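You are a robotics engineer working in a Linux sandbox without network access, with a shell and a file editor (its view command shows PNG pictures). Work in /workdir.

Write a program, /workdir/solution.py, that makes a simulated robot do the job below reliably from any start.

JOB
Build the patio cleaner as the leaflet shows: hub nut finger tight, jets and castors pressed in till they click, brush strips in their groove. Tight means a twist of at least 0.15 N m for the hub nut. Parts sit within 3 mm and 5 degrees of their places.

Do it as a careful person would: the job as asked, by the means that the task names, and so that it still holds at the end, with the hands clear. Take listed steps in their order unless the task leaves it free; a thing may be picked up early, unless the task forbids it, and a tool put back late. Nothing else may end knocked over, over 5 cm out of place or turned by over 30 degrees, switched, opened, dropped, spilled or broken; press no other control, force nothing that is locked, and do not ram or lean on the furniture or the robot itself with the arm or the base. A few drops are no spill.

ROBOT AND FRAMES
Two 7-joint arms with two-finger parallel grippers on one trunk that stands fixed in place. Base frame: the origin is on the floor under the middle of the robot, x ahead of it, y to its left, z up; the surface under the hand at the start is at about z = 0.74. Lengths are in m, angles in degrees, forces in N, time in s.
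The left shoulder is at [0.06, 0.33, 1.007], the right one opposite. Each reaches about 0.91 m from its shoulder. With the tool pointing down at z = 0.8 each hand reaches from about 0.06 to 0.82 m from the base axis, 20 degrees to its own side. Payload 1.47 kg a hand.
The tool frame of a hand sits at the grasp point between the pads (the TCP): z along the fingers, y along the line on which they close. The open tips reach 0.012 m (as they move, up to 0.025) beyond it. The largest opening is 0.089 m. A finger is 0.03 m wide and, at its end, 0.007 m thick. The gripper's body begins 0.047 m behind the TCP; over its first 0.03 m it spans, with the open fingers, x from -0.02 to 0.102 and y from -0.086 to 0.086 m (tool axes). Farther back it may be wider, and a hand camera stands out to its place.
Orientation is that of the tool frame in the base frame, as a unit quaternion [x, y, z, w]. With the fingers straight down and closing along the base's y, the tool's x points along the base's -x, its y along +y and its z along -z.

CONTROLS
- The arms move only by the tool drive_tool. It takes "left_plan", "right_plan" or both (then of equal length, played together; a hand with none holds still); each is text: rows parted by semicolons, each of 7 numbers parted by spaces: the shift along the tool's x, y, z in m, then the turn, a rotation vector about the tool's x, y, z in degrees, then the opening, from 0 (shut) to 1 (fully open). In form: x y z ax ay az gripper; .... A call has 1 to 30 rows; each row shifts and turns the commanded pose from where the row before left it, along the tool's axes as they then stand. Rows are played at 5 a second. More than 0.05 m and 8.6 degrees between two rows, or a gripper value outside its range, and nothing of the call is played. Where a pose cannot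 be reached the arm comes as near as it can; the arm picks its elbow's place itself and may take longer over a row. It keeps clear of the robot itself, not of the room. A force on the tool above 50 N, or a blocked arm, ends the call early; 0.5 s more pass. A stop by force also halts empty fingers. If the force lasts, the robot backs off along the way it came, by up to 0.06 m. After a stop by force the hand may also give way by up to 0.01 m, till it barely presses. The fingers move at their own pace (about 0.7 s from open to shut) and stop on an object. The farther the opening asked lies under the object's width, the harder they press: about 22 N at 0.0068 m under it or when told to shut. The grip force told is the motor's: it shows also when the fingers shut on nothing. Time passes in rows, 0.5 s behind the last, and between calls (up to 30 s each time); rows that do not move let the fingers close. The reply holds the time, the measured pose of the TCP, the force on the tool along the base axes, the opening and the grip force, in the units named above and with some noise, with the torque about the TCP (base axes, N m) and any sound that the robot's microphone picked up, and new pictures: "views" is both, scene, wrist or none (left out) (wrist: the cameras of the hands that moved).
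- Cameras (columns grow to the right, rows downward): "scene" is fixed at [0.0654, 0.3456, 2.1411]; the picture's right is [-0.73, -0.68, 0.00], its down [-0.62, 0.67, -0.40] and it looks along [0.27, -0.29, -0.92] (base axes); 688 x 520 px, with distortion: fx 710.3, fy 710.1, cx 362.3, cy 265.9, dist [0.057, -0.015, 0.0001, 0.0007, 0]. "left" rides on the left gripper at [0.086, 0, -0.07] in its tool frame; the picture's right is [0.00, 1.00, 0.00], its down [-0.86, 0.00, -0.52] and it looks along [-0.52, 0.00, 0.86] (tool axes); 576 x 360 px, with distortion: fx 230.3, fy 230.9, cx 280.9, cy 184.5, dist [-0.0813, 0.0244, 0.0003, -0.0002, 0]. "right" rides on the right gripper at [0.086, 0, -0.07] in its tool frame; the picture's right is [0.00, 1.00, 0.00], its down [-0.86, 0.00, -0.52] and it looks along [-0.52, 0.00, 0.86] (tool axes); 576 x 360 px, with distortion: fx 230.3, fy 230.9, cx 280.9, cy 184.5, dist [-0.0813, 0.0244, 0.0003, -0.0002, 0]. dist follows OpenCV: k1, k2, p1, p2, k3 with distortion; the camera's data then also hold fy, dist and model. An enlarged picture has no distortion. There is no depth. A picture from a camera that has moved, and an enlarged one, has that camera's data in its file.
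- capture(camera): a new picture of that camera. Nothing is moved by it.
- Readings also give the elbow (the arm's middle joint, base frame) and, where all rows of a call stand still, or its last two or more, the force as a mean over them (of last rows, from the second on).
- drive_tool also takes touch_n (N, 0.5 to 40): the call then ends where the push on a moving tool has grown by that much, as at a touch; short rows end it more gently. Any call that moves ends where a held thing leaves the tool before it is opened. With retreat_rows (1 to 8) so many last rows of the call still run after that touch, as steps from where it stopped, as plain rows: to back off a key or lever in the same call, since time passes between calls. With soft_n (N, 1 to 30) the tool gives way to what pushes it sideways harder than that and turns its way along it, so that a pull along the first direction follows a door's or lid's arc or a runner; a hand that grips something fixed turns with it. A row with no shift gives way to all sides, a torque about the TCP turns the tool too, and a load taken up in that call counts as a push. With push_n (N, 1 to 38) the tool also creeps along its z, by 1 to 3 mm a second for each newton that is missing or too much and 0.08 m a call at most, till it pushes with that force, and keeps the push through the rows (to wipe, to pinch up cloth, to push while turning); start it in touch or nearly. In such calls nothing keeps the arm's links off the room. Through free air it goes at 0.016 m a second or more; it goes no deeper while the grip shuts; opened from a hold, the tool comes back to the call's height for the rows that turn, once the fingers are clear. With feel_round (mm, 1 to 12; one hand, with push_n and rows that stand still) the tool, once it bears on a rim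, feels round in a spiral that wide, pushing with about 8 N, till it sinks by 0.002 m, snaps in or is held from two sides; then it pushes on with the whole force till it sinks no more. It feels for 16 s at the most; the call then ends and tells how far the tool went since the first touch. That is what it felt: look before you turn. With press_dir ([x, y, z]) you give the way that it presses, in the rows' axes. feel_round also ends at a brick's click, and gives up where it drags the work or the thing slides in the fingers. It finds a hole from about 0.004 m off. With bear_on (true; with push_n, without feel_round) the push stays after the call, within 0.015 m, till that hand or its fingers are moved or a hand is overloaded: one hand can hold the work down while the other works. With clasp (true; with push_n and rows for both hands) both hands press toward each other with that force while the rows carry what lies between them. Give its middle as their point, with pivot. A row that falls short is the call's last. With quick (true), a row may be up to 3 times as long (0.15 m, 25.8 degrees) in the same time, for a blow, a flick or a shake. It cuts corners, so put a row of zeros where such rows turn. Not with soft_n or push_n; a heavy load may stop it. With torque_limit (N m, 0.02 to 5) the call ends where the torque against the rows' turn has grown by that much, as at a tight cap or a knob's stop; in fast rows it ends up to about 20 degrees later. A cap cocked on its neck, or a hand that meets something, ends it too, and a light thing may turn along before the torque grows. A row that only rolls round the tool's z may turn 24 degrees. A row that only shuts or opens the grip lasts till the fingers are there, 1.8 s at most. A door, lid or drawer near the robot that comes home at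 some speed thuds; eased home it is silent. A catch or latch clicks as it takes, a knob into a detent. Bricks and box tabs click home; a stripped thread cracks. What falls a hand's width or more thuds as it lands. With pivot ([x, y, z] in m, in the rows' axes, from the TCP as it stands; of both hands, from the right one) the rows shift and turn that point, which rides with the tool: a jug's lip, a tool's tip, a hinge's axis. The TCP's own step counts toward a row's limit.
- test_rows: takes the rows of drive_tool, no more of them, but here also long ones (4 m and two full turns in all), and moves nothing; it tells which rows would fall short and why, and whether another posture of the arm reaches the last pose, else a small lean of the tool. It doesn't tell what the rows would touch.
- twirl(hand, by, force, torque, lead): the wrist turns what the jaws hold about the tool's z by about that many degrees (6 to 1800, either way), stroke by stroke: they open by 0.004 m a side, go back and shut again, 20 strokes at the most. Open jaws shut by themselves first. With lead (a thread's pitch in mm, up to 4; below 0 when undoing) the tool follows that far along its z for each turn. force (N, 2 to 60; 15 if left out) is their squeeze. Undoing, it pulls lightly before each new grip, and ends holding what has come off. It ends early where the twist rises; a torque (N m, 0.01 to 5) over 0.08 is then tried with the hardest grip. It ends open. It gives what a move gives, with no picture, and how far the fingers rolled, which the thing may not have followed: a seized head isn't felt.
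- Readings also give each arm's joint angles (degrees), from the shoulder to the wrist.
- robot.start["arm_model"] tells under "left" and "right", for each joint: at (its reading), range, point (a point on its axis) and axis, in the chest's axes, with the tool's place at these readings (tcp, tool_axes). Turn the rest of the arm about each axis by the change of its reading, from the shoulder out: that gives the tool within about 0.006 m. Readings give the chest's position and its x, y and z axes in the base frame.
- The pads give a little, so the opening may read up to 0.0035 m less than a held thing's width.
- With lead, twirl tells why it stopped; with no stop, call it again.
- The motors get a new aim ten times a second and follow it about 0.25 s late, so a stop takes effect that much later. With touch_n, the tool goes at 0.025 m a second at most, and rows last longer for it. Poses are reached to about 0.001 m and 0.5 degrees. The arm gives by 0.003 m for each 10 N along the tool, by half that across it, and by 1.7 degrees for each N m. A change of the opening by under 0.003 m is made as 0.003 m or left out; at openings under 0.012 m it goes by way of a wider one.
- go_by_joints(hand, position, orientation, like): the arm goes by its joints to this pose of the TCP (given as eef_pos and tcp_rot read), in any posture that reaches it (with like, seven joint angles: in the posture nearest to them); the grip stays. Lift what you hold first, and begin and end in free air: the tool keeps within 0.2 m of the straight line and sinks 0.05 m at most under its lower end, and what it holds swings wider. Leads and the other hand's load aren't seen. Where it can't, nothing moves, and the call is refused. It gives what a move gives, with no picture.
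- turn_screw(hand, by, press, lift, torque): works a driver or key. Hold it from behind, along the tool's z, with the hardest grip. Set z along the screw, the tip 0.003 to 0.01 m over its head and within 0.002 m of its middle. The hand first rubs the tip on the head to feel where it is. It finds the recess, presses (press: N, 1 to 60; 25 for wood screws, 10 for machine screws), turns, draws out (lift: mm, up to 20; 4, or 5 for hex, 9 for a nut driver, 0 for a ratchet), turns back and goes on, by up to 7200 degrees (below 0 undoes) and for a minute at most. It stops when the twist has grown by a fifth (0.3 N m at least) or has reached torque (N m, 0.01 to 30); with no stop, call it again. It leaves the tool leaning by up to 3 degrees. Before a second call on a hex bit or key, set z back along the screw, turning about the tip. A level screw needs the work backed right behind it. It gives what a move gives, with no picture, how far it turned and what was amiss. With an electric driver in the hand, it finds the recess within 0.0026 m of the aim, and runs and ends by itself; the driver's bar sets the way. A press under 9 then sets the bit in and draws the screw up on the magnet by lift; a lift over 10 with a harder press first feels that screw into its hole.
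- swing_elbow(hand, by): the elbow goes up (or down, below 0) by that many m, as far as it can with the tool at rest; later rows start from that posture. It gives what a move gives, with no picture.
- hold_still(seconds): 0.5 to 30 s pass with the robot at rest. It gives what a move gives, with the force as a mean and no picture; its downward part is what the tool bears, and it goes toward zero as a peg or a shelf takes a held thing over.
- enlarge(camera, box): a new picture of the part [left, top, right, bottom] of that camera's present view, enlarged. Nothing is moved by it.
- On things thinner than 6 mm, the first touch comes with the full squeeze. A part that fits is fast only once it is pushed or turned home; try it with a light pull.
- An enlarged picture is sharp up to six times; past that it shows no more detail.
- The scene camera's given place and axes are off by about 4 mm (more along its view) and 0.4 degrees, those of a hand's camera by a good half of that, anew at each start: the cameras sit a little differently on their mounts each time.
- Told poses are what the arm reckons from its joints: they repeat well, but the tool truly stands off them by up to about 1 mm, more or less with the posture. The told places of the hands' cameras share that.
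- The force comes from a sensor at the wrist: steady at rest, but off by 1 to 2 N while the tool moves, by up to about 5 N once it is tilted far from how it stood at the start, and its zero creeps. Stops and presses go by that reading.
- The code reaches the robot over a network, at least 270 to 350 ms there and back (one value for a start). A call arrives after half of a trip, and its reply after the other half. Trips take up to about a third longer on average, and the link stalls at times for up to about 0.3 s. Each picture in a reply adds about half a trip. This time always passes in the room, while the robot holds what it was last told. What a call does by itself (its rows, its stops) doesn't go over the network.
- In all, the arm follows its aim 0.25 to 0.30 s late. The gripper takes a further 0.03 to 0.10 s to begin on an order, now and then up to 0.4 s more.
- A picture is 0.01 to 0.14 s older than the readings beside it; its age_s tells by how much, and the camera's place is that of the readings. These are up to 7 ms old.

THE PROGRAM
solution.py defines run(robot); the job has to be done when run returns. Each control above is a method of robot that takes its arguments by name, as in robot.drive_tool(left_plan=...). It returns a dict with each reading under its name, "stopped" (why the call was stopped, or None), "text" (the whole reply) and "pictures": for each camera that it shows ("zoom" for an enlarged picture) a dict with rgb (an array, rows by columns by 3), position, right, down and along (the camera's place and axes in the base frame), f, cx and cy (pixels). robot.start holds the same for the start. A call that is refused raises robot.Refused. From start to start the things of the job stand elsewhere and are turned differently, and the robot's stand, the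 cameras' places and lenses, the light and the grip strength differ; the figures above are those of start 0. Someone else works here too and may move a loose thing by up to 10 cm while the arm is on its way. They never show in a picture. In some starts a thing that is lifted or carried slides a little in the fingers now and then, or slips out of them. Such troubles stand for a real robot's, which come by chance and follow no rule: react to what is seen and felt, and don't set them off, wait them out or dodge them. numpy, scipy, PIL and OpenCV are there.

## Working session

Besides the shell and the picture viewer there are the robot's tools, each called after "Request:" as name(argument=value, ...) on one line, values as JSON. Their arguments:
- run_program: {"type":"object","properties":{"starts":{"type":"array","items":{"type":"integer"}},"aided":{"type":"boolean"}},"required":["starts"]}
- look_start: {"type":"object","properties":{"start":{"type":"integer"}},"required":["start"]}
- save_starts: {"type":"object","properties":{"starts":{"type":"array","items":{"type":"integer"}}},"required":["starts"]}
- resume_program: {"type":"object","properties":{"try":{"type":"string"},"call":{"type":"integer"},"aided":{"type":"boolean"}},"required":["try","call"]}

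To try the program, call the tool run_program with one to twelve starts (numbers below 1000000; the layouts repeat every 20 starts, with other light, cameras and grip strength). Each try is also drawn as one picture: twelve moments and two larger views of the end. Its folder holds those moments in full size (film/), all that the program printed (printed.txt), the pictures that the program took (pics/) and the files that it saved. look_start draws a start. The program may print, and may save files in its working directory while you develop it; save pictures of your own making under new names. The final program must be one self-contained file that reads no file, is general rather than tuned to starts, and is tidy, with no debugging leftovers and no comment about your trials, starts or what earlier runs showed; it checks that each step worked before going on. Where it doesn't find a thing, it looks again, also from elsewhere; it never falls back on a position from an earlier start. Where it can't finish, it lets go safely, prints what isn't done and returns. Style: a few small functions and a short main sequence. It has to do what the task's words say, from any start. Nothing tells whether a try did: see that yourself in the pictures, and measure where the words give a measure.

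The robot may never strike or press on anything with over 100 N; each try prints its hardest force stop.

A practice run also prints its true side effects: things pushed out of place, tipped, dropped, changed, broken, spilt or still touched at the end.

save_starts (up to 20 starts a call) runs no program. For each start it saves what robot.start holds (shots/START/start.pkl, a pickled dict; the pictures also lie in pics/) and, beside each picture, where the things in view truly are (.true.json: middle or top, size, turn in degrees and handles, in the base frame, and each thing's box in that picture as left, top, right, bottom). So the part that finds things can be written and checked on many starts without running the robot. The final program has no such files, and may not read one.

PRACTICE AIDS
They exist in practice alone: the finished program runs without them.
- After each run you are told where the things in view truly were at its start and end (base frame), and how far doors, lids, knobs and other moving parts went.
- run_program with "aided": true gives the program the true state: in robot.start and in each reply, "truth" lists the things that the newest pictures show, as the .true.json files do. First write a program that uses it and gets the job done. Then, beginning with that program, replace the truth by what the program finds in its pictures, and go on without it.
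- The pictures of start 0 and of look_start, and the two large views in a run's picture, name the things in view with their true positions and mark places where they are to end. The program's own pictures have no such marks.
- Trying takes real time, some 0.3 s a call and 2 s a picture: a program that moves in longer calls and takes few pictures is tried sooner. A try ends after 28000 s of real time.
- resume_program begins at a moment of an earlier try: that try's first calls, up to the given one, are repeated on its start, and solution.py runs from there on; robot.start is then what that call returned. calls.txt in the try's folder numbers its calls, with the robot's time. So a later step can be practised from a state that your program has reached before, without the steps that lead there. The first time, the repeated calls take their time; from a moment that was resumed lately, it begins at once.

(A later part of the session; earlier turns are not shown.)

View /workdir/pics/m0.png

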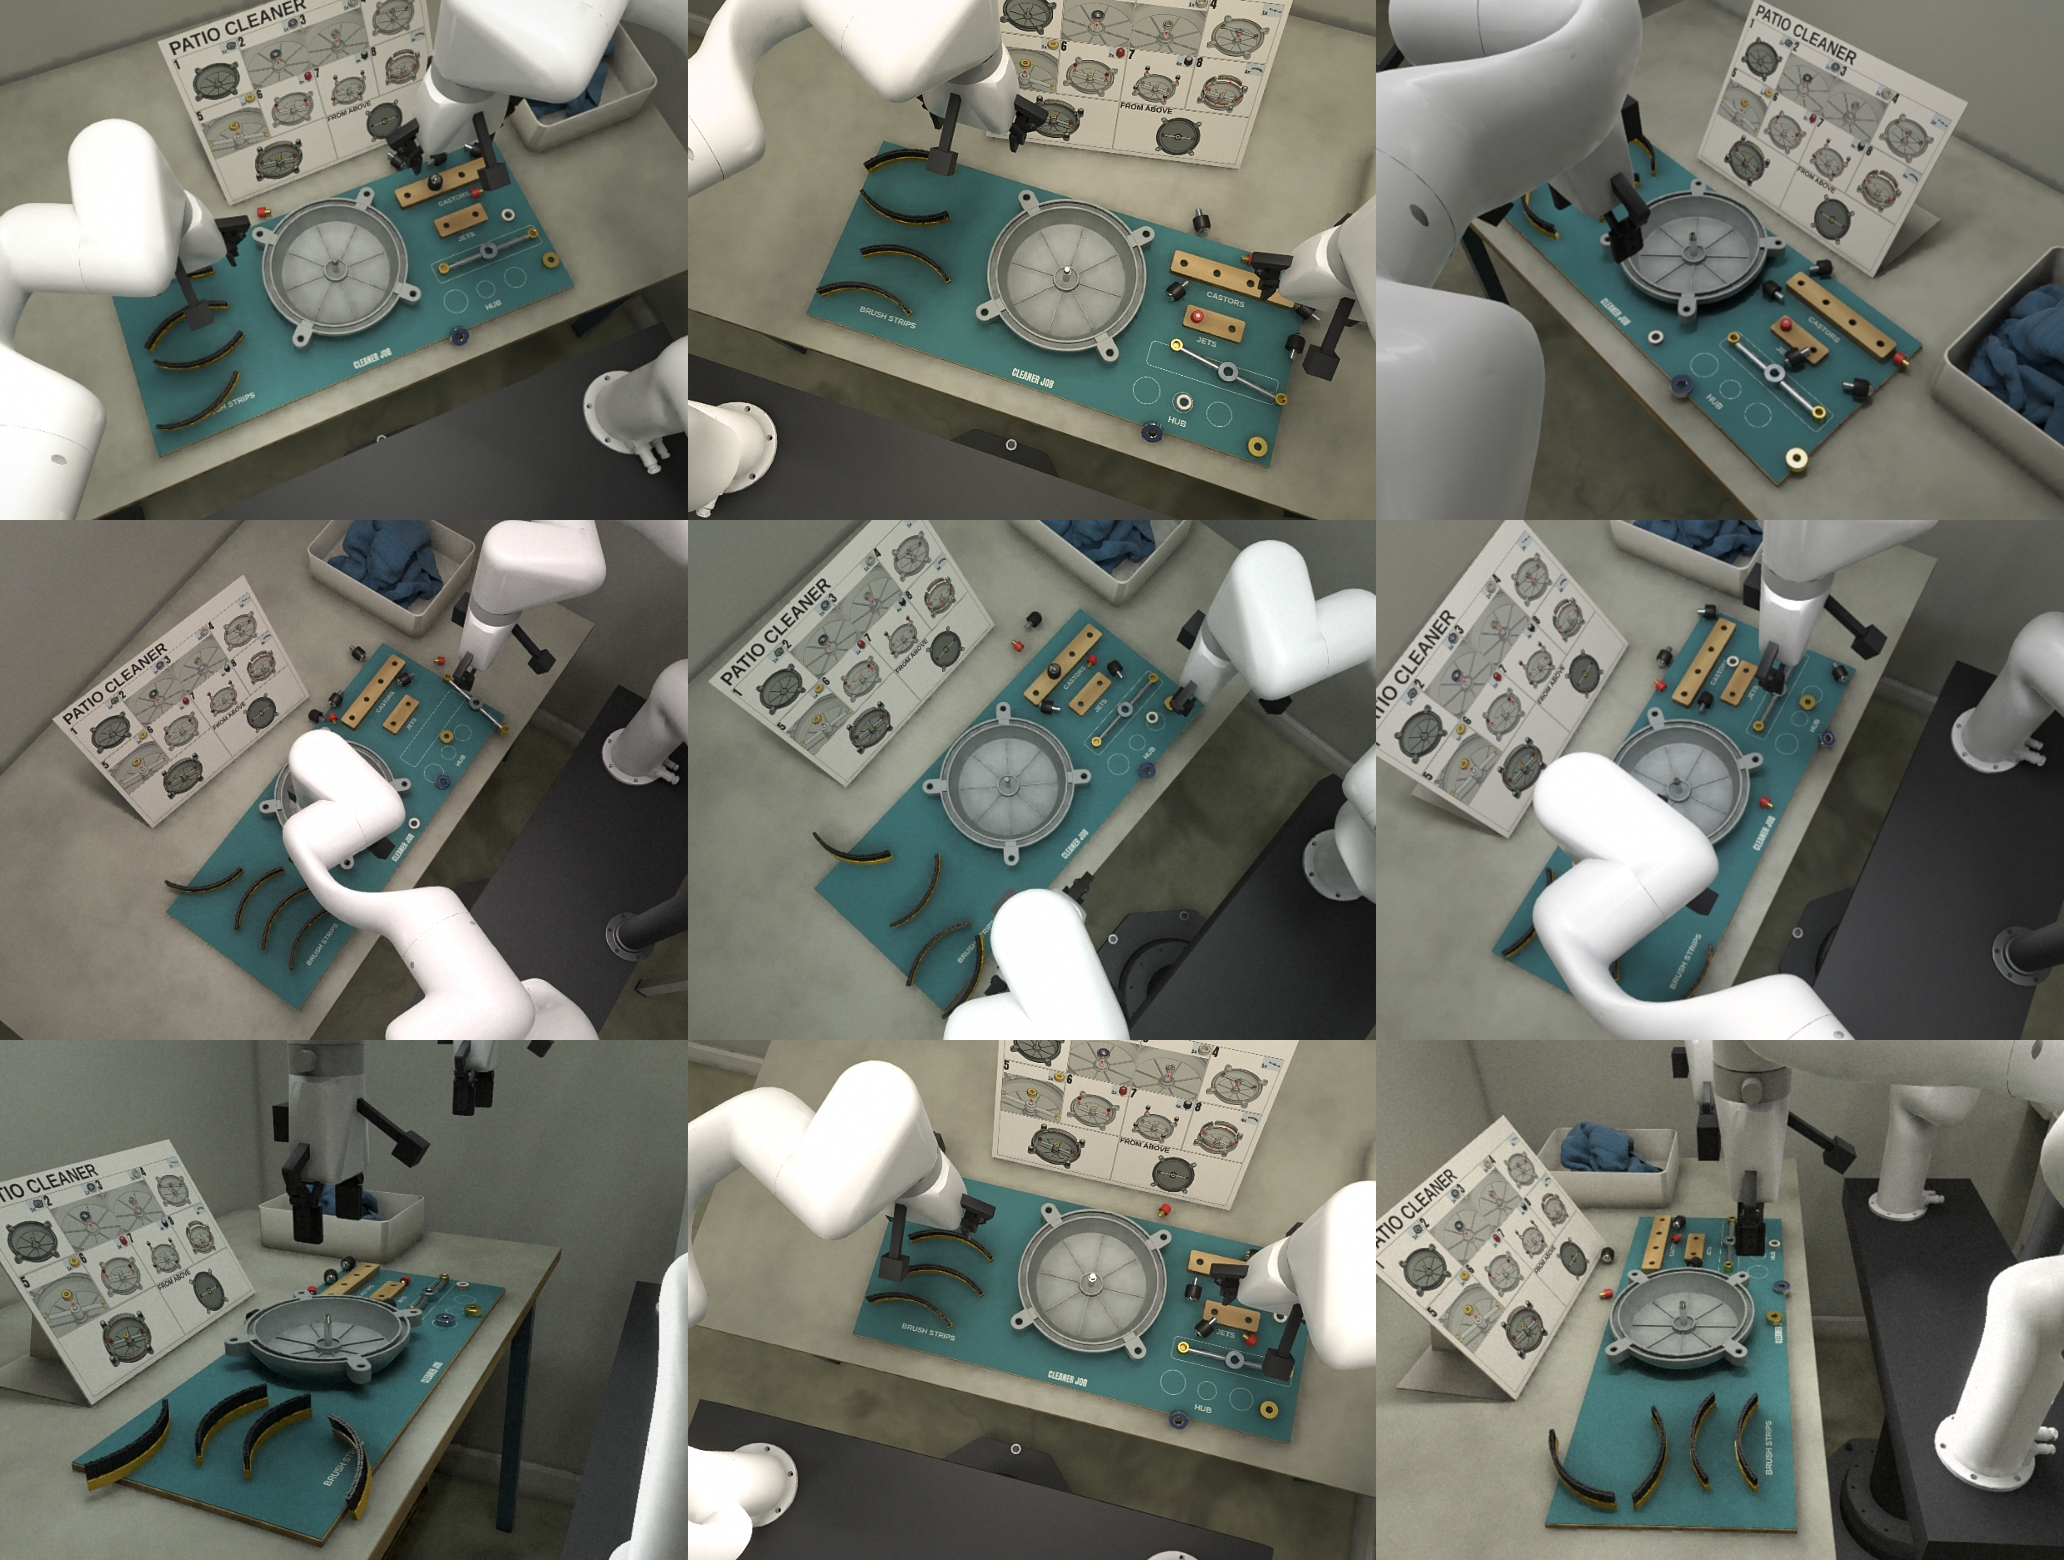

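View /workdir/pics/m1.png

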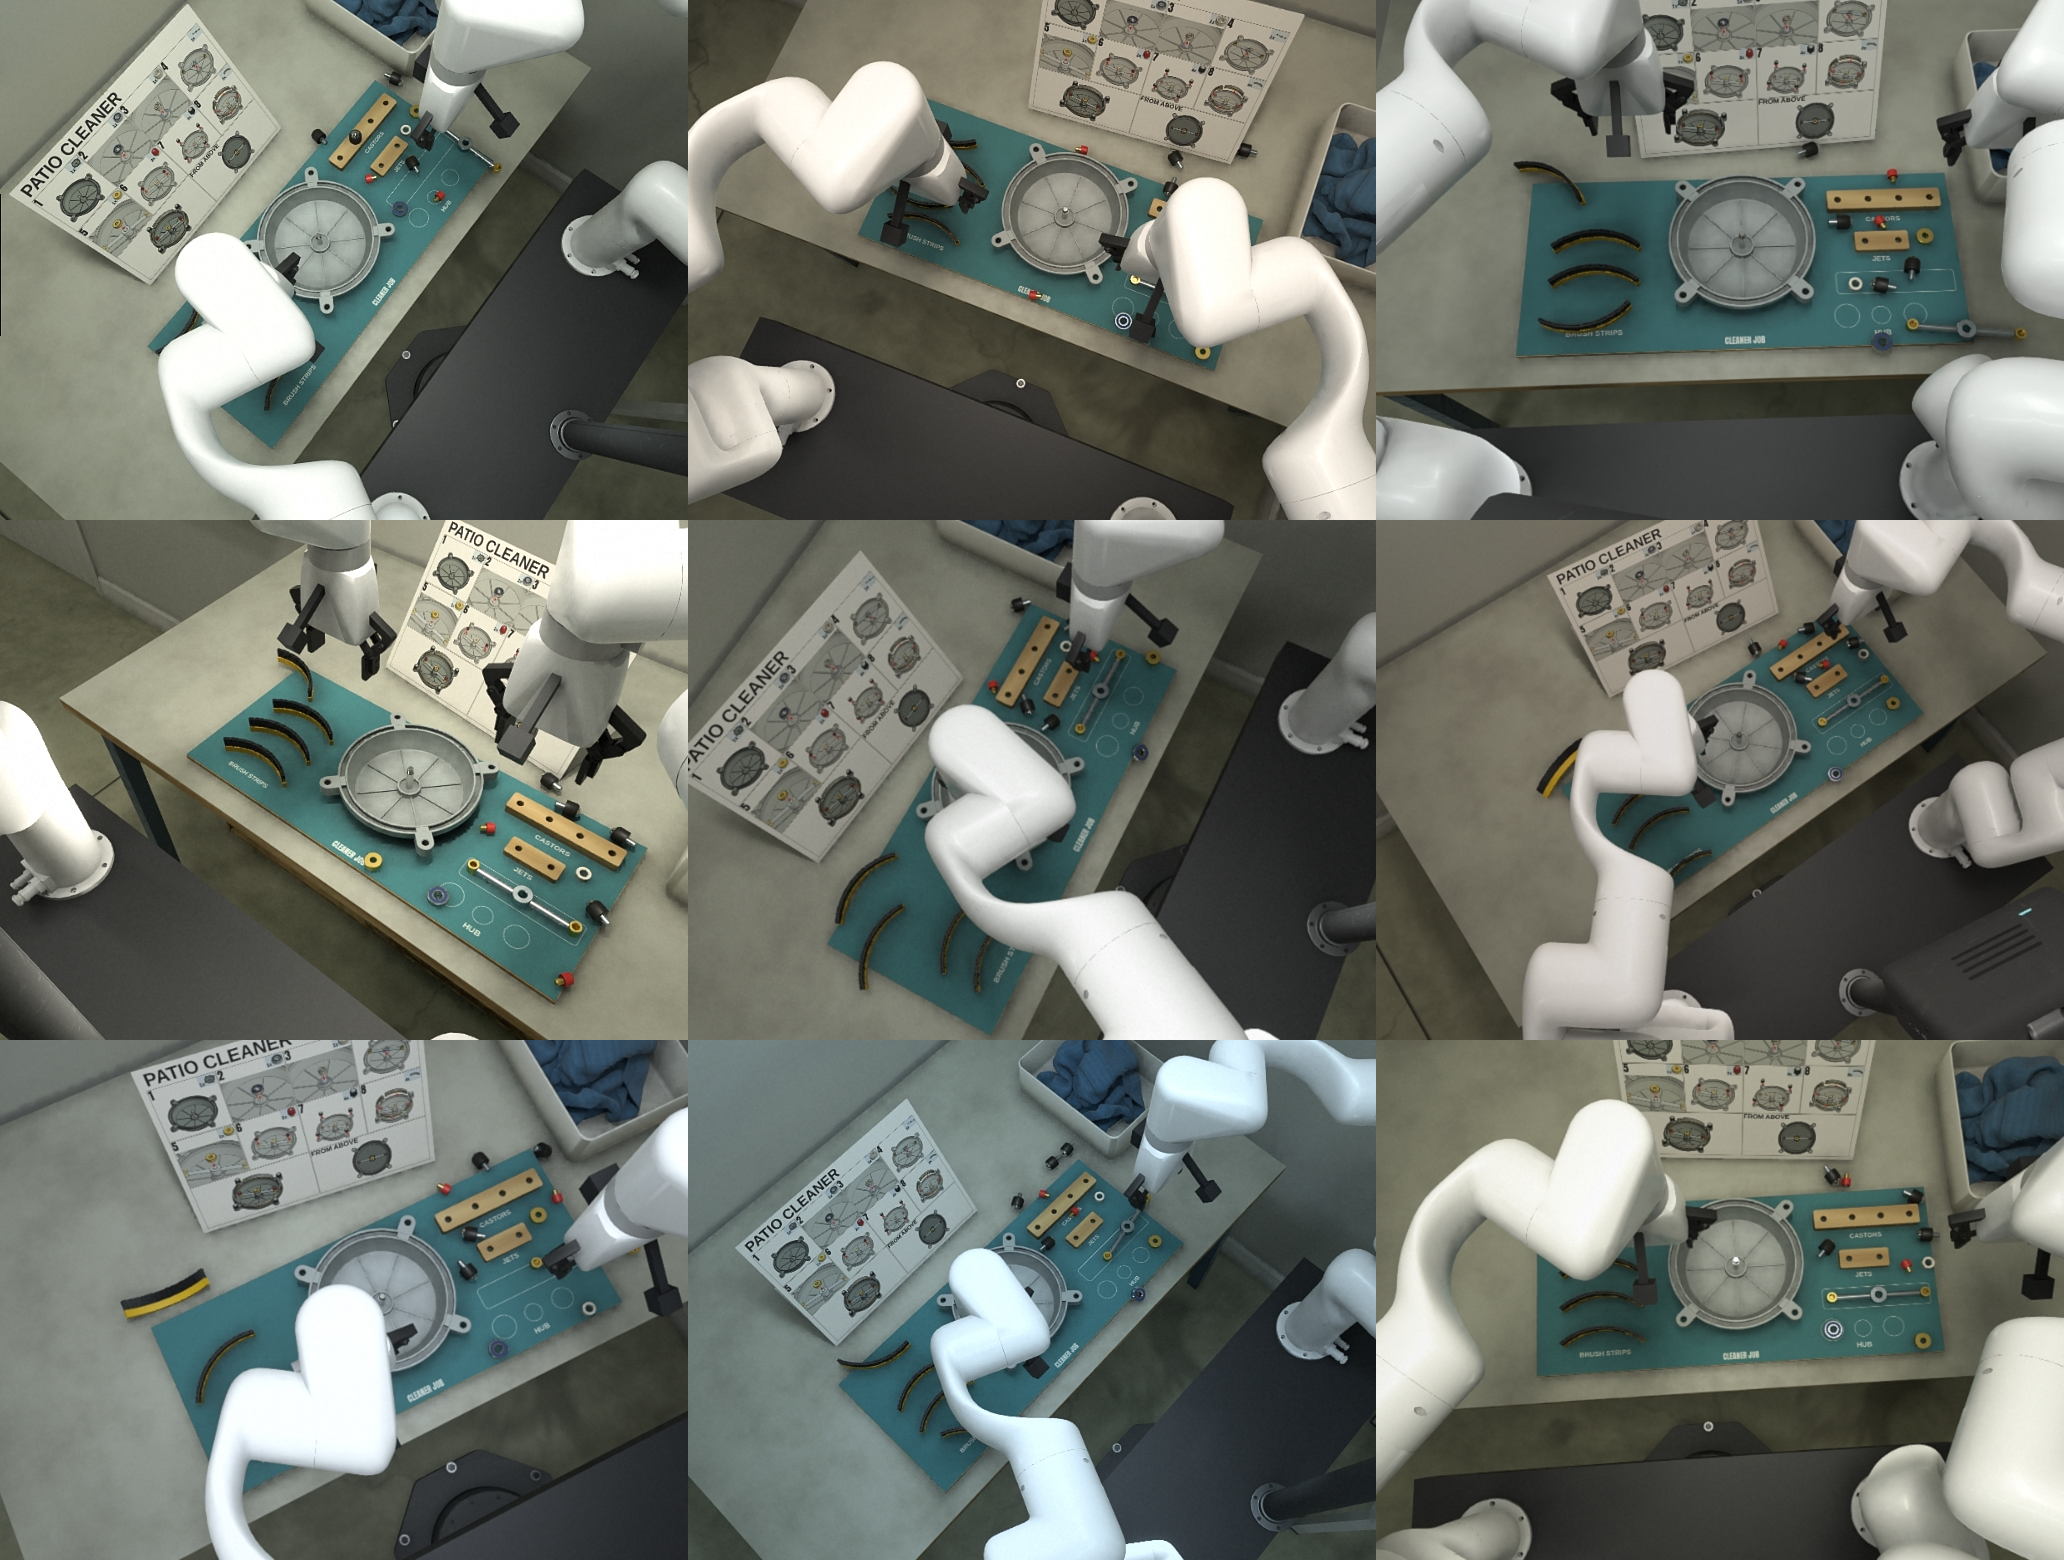

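```bash
cd /workdir; mkdir -p dev; cat > dev/truth.py <<'E'
import json,pickle
import numpy as np
def truth(s):
    th={}
    for c in ['scene','left','right']:
        d=json.load(open(f'/workdir/shots/{s}/pics/000_{c}.true.json'))
        for t in d['things']:
            th[(t['name'],tuple(t['centre']))]=t
    return list(th.values())
def start(s):
    return pickle.load(open(f'/workdir/shots/{s}/start.pkl','rb'))
E
python3 - <<'E'
import sys; sys.path.insert(0,'/workdir/dev')
from truth import *
for s in range(20):
    T=truth(s)
    deck=[t for t in T if t['name']=='cleaner deck'][0]['centre']
    print('==',s,'deck',deck[:2], len(T))
    by={}
    for t in T:
        if 'cleaner' in t['name']: continue
        c=np.array(t['centre']); 
        by.setdefault(t['name'].split()[-1],[]).append('(%d,%d,z%d y%d t%d)'%(round((c[0]-deck[0])*1000),round((c[1]-deck[1])*1000),round((c[2]-0.75)*1000),t['yaw'],t['tilt']))
    print('  ',' | '.join(k+' '+' '.join(v) for k,v in by.items()))
E
```

```text
== 0 deck [0.545, -0.05] 16
   bearing (-173,-173,z5 y-14 t0) | sleeve (21,-292,z5 y-17 t0) | bar (-58,-283,z8 y108 t0) | strip (-157,254,z16 y104 t0) (-76,316,z16 y75 t0) (12,240,z16 y-90 t0) (111,305,z16 y122 t0) | nut (-143,-347,z7 y25 t0) | jet (124,-153,z9 y21 t93) (-136,-285,z9 y-157 t93) | castor (6,-160,z14 y177 t90) (119,-235,z14 y-65 t90) (23,-346,z14 y-39 t90) (147,-370,z3 y-32 t90)
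== 1 deck [0.445, 0.0] 16
   bearing (-180,-143,z3 y-127 t39) | sleeve (-20,-312,z5 y-25 t0) | bar (-68,-250,z8 y-90 t0) | strip (-131,272,z16 y104 t0) (-54,250,z16 y87 t0) (10,258,z16 y-81 t0) (110,252,z16 y53 t0) | nut (-122,-339,z7 y49 t0) | jet (152,75,z-1 y71 t93) (40,-282,z9 y168 t93) | castor (155,-180,z3 y-64 t90) (78,-217,z24 y-90 t0) (125,-243,z14 y10 t90) (116,-314,z14 y-48 t90)
== 2 deck [0.445, -0.05] 16
   bearing (-179,-188,z4 y106 t41) | sleeve (-125,-220,z5 y-90 t0) | bar (-63,-269,z8 y80 t0) | strip (-122,278,z16 y-85 t0) (-50,240,z16 y-90 t0) (22,276,z16 y93 t0) (107,297,z16 y-71 t0) | nut (-153,-334,z7 y-113 t0) | jet (2,-205,z14 y-90 t0) (118,-259,z9 y-155 t93) | castor (159,-174,z3 y-62 t90) (34,-167,z14 y-123 t90) (5,-353,z14 y86 t90) (64,-360,z13 y158 t90)
== 3 deck [0.595, 0.0] 16
   bearing (-172,-171,z5 y-124 t0) | sleeve (-148,-84,z5 y-97 t0) | bar (-68,-250,z8 y-90 t0) | strip (-134,261,z16 y77 t0) (-50,240,z16 y-90 t0) (26,265,z16 y93 t0) (100,269,z16 y-99 t0) | nut (-136,-356,z7 y-10 t0) | jet (2,-205,z14 y-90 t0) (83,-358,z9 y16 t93) | castor (127,-165,z13 y51 t91) (37,-145,z14 y1 t90) (-25,-252,z15 y165 t102) (0,-344,z14 y34 t90)
== 4 deck [0.495, 0.1] 16
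   bearing (-150,-157,z5 y35 t0) | sleeve (-152,-50,z5 y132 t0) | bar (-112,-342,z8 y168 t0) | strip (-112,240,z16 y-90 t0) (-50,240,z16 y-90 t0) (12,240,z16 y-90 t0) (105,275,z16 y46 t0) | nut (-103,-243,z7 y108 t0) | jet (110,-142,z9 y40 t93) (9,-391,z-1 y-41 t93) | castor (132,-184,z14 y-178 t90) (143,-130,z4 y-50 t99) (40,-305,z14 y159 t90) (163,-304,z3 y81 t90)
== 5 deck [0.595, -0.05] 16
   bearing (-172,-187,z5 y-62 t0) | sleeve (-115,-273,z5 y-85 t0) | bar (-68,-250,z8 y-90 t0) | strip (-98,292,z16 y-93 t0) (-172,292,z13 y109 t11) (-16,242,z16 y101 t0) (128,271,z14 y27 t17) | nut (-126,-318,z7 y-139 t0) | jet (175,-219,z-1 y-57 t93) (42,-282,z9 y-26 t93) | castor (41,-161,z13 y-60 t90) (78,-217,z24 y-90 t0) (184,-277,z3 y180 t90) (-4,-300,z14 y75 t90)
== 6 deck [0.495, 0.0] 16
   bearing (-183,-204,z2 y-156 t29) | sleeve (33,-268,z5 y23 t0) | bar (-68,-250,z8 y-90 t0) | strip (-159,274,z16 y74 t0) (-50,240,z16 y-90 t0) (12,240,z16 y-90 t0) (99,282,z16 y95 t0) | nut (-125,-250,z7 y-76 t0) | jet (129,-165,z9 y87 t93) (-143,-45,z9 y-84 t93) | castor (39,-169,z14 y-176 t90) (152,-226,z3 y-179 t90) (122,-342,z14 y-64 t90) (-151,-330,z13 y-130 t90)
== 7 deck [0.545, 0.05] 16
   bearing (-125,-165,z5 y-90 t0) | sleeve (-106,-321,z5 y-1 t0) | bar (-68,-250,z8 y-90 t0) | strip (-156,250,z14 y124 t17) (-50,240,z16 y-90 t0) (12,240,z16 y-90 t0) (73,319,z16 y95 t0) | nut (-155,-216,z7 y53 t0) | jet (125,-184,z9 y42 t93) (-7,-290,z9 y-163 t93) | castor (159,-51,z3 y-7 t90) (-27,-158,z14 y177 t90) (122,-253,z13 y-152 t90) (124,-332,z13 y-176 t90)
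== 8 deck [0.495, -0.1] 16
   bearing (-180,-184,z3 y-30 t36) | sleeve (22,-309,z5 y83 t0) | bar (-68,-250,z8 y-90 t0) | strip (-109,274,z16 y-93 t0) (-50,240,z16 y-90 t0) (12,240,z16 y-90 t0) (124,309,z14 y-178 t15) | nut (-132,-316,z7 y113 t0) | jet (157,-90,z-1 y-26 t93) (-27,-266,z9 y-33 t93) | castor (-27,-195,z15 y-157 t100) (29,-165,z14 y-90 t90) (109,-254,z13 y180 t90) (68,-400,z3 y-84 t90)
== 9 deck [0.495, 0.1] 16
   bearing (-168,-110,z5 y31 t0) | sleeve (-157,-249,z5 y141 t0) | bar (-68,-250,z8 y-90 t0) | strip (-112,240,z16 y-90 t0) (-50,240,z16 y-90 t0) (12,268,z16 y89 t0) (110,298,z16 y-43 t0) | nut (-153,-22,z7 y91 t0) | jet (154,-91,z-1 y-160 t93) (41,-263,z9 y131 t93) | castor (-2,-165,z14 y-33 t90) (174,-211,z3 y7 t90) (-121,-314,z14 y7 t90) (42,-318,z14 y158 t90)
== 10 deck [0.495, 0.0] 16
   bearing (-84,-154,z5 y-176 t0) | sleeve (10,-301,z5 y77 t0) | bar (-107,-349,z8 y177 t0) | strip (-112,240,z16 y-90 t0) (-50,240,z16 y-90 t0) (12,240,z16 y-90 t0) (103,281,z16 y100 t0) | nut (17,-348,z7 y174 t0) | jet (2,-171,z9 y125 t93) (-131,-221,z9 y-173 t93) | castor (144,-180,z4 y-2 t98) (78,-217,z24 y-90 t0) (104,-385,z3 y-78 t90) (-49,-245,z14 y67 t90)
== 11 deck [0.545, 0.0] 16
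   bearing (-149,-173,z5 y64 t0) | sleeve (-2,-311,z5 y-149 t0) | bar (-68,-250,z8 y-90 t0) | strip (-112,240,z16 y-90 t0) (-68,282,z16 y90 t0) (12,240,z16 y-90 t0) (65,285,z16 y88 t0) | nut (-150,-326,z7 y29 t0) | jet (144,19,z-1 y-155 t93) (-163,-3,z9 y179 t93) | castor (190,-163,z3 y141 t90) (128,-171,z14 y-93 t90) (-154,-223,z13 y101 t90) (257,-285,z3 y5 t90)
== 12 deck [0.445, -0.05] 16
   bearing (-172,-214,z5 y-13 t0) | sleeve (-73,-182,z5 y166 t0) | bar (-156,-346,z8 y83 t0) | strip (-124,249,z16 y100 t0) (-49,240,z16 y-90 t0) (13,240,z16 y-90 t0) (135,321,z13 y-123 t11) | nut (8,-305,z7 y-103 t0) | jet (35,-236,z9 y-49 t93) (124,-266,z9 y-74 t93) | castor (37,-167,z14 y-1 t90) (186,-125,z3 y-159 t90) (-50,-276,z13 y78 t90) (-79,-225,z14 y166 t90)
== 13 deck [0.495, 0.0] 16
   bearing (-142,-153,z5 y-30 t0) | sleeve (24,-303,z5 y9 t0) | bar (-68,-250,z8 y-90 t0) | strip (-112,240,z16 y-90 t0) (-50,240,z16 y-90 t0) (12,240,z16 y-90 t0) (100,335,z16 y-112 t0) | nut (-154,-42,z7 y-76 t0) | jet (7,-146,z9 y24 t93) (-146,-354,z9 y-110 t93) | castor (161,-180,z3 y-12 t90) (119,-230,z14 y-170 t90) (-27,-348,z14 y156 t90) (118,-321,z13 y174 t90)
== 14 deck [0.495, 0.05] 16
   bearing (-182,-179,z2 y51 t32) | sleeve (30,-304,z5 y107 t0) | bar (-68,-250,z8 y-90 t0) | strip (-112,240,z16 y-90 t0) (-50,240,z16 y-90 t0) (56,320,z16 y-85 t0) (129,249,z16 y-99 t0) | nut (-124,-357,z7 y131 t0) | jet (110,-167,z9 y23 t93) (-28,-307,z9 y-65 t93) | castor (-15,-152,z14 y157 t90) (39,-163,z14 y-134 t90) (150,-345,z4 y-41 t94) (39,-348,z14 y151 t90)
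== 15 deck [0.445, -0.1] 16
   bearing (-174,-122,z5 y-100 t0) | sleeve (6,-335,z5 y-161 t0) | bar (-68,-250,z8 y-90 t0) | strip (-160,253,z16 y-81 t0) (-50,240,z16 y-90 t0) (12,240,z16 y-90 t0) (168,330,z5 y108 t91) | nut (-121,-315,z7 y-34 t0) | jet (125,-203,z9 y5 t93) (36,-249,z9 y176 t93) | castor (158,-153,z3 y82 t90) (37,-192,z13 y135 t90) (124,-270,z14 y156 t90) (37,-334,z14 y158 t90)
== 16 deck [0.545, 0.05] 16
   bearing (-153,-136,z5 y-167 t0) | sleeve (-160,-301,z5 y10 t0) | bar (-79,-340,z8 y-107 t0) | strip (-112,240,z16 y-90 t0) (-50,240,z16 y-90 t0) (26,278,z16 y-62 t0) (172,313,z5 y-93 t92) | nut (18,-306,z7 y58 t0) | jet (134,-187,z9 y124 t93) (34,-351,z9 y-115 t93) | castor (-14,-152,z14 y103 t90) (37,-190,z14 y145 t90) (119,-371,z7 y-95 t131) (148,-269,z4 y85 t96)
== 17 deck [0.545, 0.05] 16
   bearing (-180,-200,z3 y-23 t37) | sleeve (33,-316,z5 y62 t0) | bar (-62,-300,z8 y100 t0) | strip (-149,242,z16 y-150 t0) (-50,240,z16 y-90 t0) (12,240,z16 y-90 t0) (115,272,z16 y60 t0) | nut (-128,-315,z7 y79 t0) | jet (124,-236,z9 y-51 t93) (47,-246,z9 y-164 t93) | castor (37,-150,z14 y-5 t90) (158,-186,z3 y28 t90) (170,-361,z3 y6 t90) (170,-312,z3 y-4 t90)
== 18 deck [0.495, -0.1] 16
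   bearing (-125,-165,z5 y-90 t0) | sleeve (-14,-347,z5 y90 t0) | bar (-68,-250,z8 y-90 t0) | strip (-112,240,z16 y-90 t0) (-50,240,z16 y-90 t0) (12,240,z16 y-90 t0) (110,278,z16 y-66 t0) | nut (-155,-319,z7 y-143 t0) | jet (157,-217,z-1 y171 t93) (-19,-308,z9 y-57 t93) | castor (22,-164,z14 y47 t90) (167,-190,z3 y-59 t90) (37,-350,z14 y173 t90) (112,-333,z13 y149 t90)
== 19 deck [0.495, 0.0] 16
   bearing (-126,-214,z5 y-42 t0) | sleeve (-27,-350,z5 y-24 t0) | bar (-68,-250,z8 y-90 t0) | strip (-148,249,z16 y57 t0) (-50,240,z16 y-90 t0) (12,240,z16 y-90 t0) (130,236,z13 y-72 t11) | nut (-148,-315,z7 y-87 t0) | jet (-27,-168,z9 y-36 t93) (134,-315,z9 y79 t93) | castor (78,-165,z24 y-90 t0) (166,-195,z3 y-50 t90) (-158,-40,z14 y-106 t90) (131,-357,z13 y-165 t89)
```

```bash
cd /workdir; cat > solution.py <<'E'
import numpy as np
from PIL import Image
from scipy.spatial.transform import Rotation as Rot

def run(robot):
    def z(cam, box, name):
        r = robot.enlarge(camera=cam, box=box)
        p = r['pictures']['zoom']
        print(name, r['text'], {k: (v.shape if k == 'rgb' else v) for k, v in p.items()})
        Image.fromarray(p['rgb']).save(name + '.png')
    z('scene', [280, 0, 590, 180], 'z_leaf')
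    z('scene', [290, 0, 400, 110], 'z_leaf1')
    z('scene', [370, 0, 480, 110], 'z_leaf2')
    z('scene', [470, 0, 590, 130], 'z_leaf3')
    z('scene', [310, 80, 430, 170], 'z_leaf4')
    z('scene', [430, 90, 550, 180], 'z_leaf5')
    z('scene', [280, 180, 480, 370], 'z_deck')
    z('scene', [450, 190, 650, 470], 'z_parts')
E
```

```text
(no output)
```

Request:
run_program(starts=[2])

```text
start 2: the program ran to its end; ended at 5 s after 8 calls; force stops 0; side effects: none; picture: runs/002_start2/film.png
truly, at the start (base frame, m): ball bearing middle [0.266, -0.238, 0.754], turned 106.0 degrees; nylon sleeve middle [0.32, -0.27, 0.755], turned -90.0 degrees; spray bar middle [0.382, -0.319, 0.758], turned 80.0 degrees; brush strip middle [0.323, 0.228, 0.766], turned -85.0 degrees; brush strip middle [0.395, 0.19, 0.766], turned -90.0 degrees; brush strip middle [0.467, 0.226, 0.766], turned 93.0 degrees; brush strip middle [0.552, 0.247, 0.766], turned -71.0 degrees; hub nut middle [0.292, -0.384, 0.757], turned -113.0 degrees; water jet middle [0.447, -0.255, 0.764], turned -90.0 degrees; water jet middle [0.563, -0.309, 0.759], turned -155.0 degrees; ball castor middle [0.604, -0.224, 0.753], turned -62.0 degrees; ball castor middle [0.479, -0.217, 0.764], turned -123.0 degrees; ball castor middle [0.45, -0.403, 0.764], turned 86.0 degrees; ball castor middle [0.509, -0.41, 0.763], turned 158.0 degrees; cleaner deck middle [0.445, -0.05, 0.779], turned -90.0 degrees; cleaner job board middle [0.425, -0.05, 0.754], turned -90.0 degrees
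truly, at the end (base frame, m): ball bearing middle [0.266, -0.238, 0.754], turned 106.0 degrees; nylon sleeve middle [0.32, -0.27, 0.755], turned -90.0 degrees; spray bar middle [0.382, -0.319, 0.758], turned 80.0 degrees; brush strip middle [0.323, 0.228, 0.766], turned -85.0 degrees; brush strip middle [0.395, 0.19, 0.766], turned -90.0 degrees; brush strip middle [0.467, 0.226, 0.766], turned 93.0 degrees; brush strip middle [0.552, 0.247, 0.766], turned -71.0 degrees; hub nut middle [0.292, -0.384, 0.757], turned -113.0 degrees; water jet middle [0.447, -0.255, 0.764], turned -90.0 degrees; water jet middle [0.563, -0.309, 0.759], turned -155.0 degrees; ball castor middle [0.604, -0.224, 0.753], turned -62.0 degrees; ball castor middle [0.479, -0.217, 0.764], turned -123.0 degrees; ball castor middle [0.45, -0.403, 0.764], turned 86.0 degrees; ball castor middle [0.509, -0.41, 0.763], turned 158.0 degrees; cleaner deck middle [0.445, -0.05, 0.779], turned -90.0 degrees; cleaner job board middle [0.425, -0.05, 0.754], turned -90.0 degrees
es; it has an f, cx and cy of its own {'position': array([ 0.1448, -0.1128,  1.8002]), 'right': array([ 0.3169, -0.9485,  0.    ]), 'down': array([-0.9055, -0.3025, -0.2977]), 'along': array([ 0.2823,  0.0943, -0.9547]), 'f': 1581.0, 'cx': 183.3, 'cy': 600.1, 'age_s': 0.074, 'rgb': (516, 688, 3)}
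z_leaf1 4.75 times; it has an f, cx and cy of its own {'position': array([ 0.1448, -0.1128,  1.8002]), 'right': array([ 0.3169, -0.9485,  0.    ]), 'down': array([-0.9055, -0.3025, -0.2977]), 'along': array([ 0.2823,  0.0943, -0.9547]), 'f': 3366.8, 'cx': 425.9, 'cy': 1254.8, 'age_s': 0.055, 'rgb': (516, 688, 3)}
z_leaf2 4.75 times; it has an f, cx and cy of its own {'position': array([ 0.1448, -0.1128,  1.8002]), 'right': array([ 0.3169, -0.9485,  0.    ]), 'down': array([-0.9055, -0.3025, -0.2977]), 'along': array([ 0.2823,  0.0943, -0.9547]), 'f': 3361.7, 'cx': 47.9, 'cy': 1252.9, 'age_s': 0.093, 'rgb': (516, 688, 3)}
z_leaf3 4.01 times; it has an f, cx and cy of its own {'position': array([ 0.1448, -0.1128,  1.8002]), 'right': array([ 0.3169, -0.9485,  0.    ]), 'down': array([-0.9055, -0.3025, -0.2977]), 'along': array([ 0.2823,  0.0943, -0.9547]), 'f': 2837.5, 'cx': -322.0, 'cy': 1056.2, 'age_s': 0.064, 'rgb': (516, 688, 3)}
z_leaf4 5.74 times; it has an f, cx and cy of its own {'position': array([ 0.1448, -0.1128,  1.8002]), 'right': array([ 0.3169, -0.9485,  0.    ]), 'down': array([-0.9055, -0.3025, -0.2977]), 'along': array([ 0.2823,  0.0943, -0.9547]), 'f': 4066.4, 'cx': 300.1, 'cy': 1064.5, 'age_s': 0.092, 'rgb': (516, 688, 3)}
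z_leaf5 5.75 times; it has an f, cx and cy of its own {'position': array([ 0.1448, -0.1128,  1.8002]), 'right': array([ 0.3169, -0.9485,  0.    ]), 'down': array([-0.9055, -0.3025, -0.2977]), 'along': array([ 0.2823,  0.0943, -0.9547]), 'f': 4070.1, 'cx': -386.2, 'cy': 1007.1, 'age_s': 0.073, 'rgb': (516, 688, 3)}
z_deck 2.72 times; it has an f, cx and cy of its own {'position': array([ 0.1448, -0.1128,  1.8002]), 'right': array([ 0.3169, -0.9485,  0.    ]), 'down': array([-0.9055, -0.3025, -0.2977]), 'along': array([ 0.2823,  0.0943, -0.9547]), 'f': 1925.6, 'cx': 296.0, 'cy': 233.2, 'age_s': 0.083, 'rgb': (516, 688, 3)}
z_parts 1.85 times; it has an f, cx and cy of its own {'position': array([ 0.1448, -0.1128,  1.8002]), 'right': array([ 0.3169, -0.9485,  0.    ]), 'down': array([-0.9055, -0.3025, -0.2977]), 'along': array([ 0.2823,  0.0943, -0.9547]), 'f': 1311.0, 'cx': 24.3, 'cy': 140.1, 'age_s': 0.084, 'rgb': (516, 688, 3)}
```

```bash
cd /workdir; ls -R runs/002_start2; cat runs/002_start2/calls.txt; python3 -c "
from PIL import Image
import glob
d='runs/002_start2/'
im=Image.new('RGB',(688*3,516*2))
for i,n in enumerate(['z_leaf1','z_leaf2','z_leaf3','z_leaf4','z_leaf5','z_leaf']):
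    im.paste(Image.open(glob.glob(d+'**/'+n+'.png',recursive=True)[0]),((i%3)*688,(i//3)*516))
im.save('pics/leaf.png')
im=Image.new('RGB',(688*2,516))
for i,n in enumerate(['z_deck','z_parts']):
    im.paste(Image.open(glob.glob(d+'**/'+n+'.png',recursive=True)[0]),((i%3)*688,(i//3)*516))
im.save('pics/parts.png')
"
```

```text
runs/002_start2:
calls.txt
film
film.png
pics
printed.txt
solution.py
z_deck.png
z_leaf.png
z_leaf1.png
z_leaf2.png
z_leaf3.png
z_leaf4.png
z_leaf5.png
z_parts.png

runs/002_start2/film:
00_0s.png
01_0s.png
02_0s.png
03_0s.png
04_0s.png
05_0s.png
06_5s.png
07_5s.png
08_5s.png
09_5s.png
10_5s.png
11_5s.png

runs/002_start2/pics:
000_left.json
000_left.png
000_right.json
000_right.png
000_scene.json
000_scene.png
001_zoom.json
001_zoom.png
002_zoom.json
002_zoom.png
003_zoom.json
003_zoom.png
004_zoom.json
004_zoom.png
005_zoom.json
005_zoom.png
006_zoom.json
006_zoom.png
007_zoom.json
007_zoom.png
008_zoom.json
008_zoom.png
1 0.2 s enlarge
2 0.8 s enlarge
3 1.5 s enlarge
4 2.1 s enlarge
5 2.8 s enlarge
6 3.4 s enlarge
7 4.1 s enlarge
8 4.8 s enlarge
```

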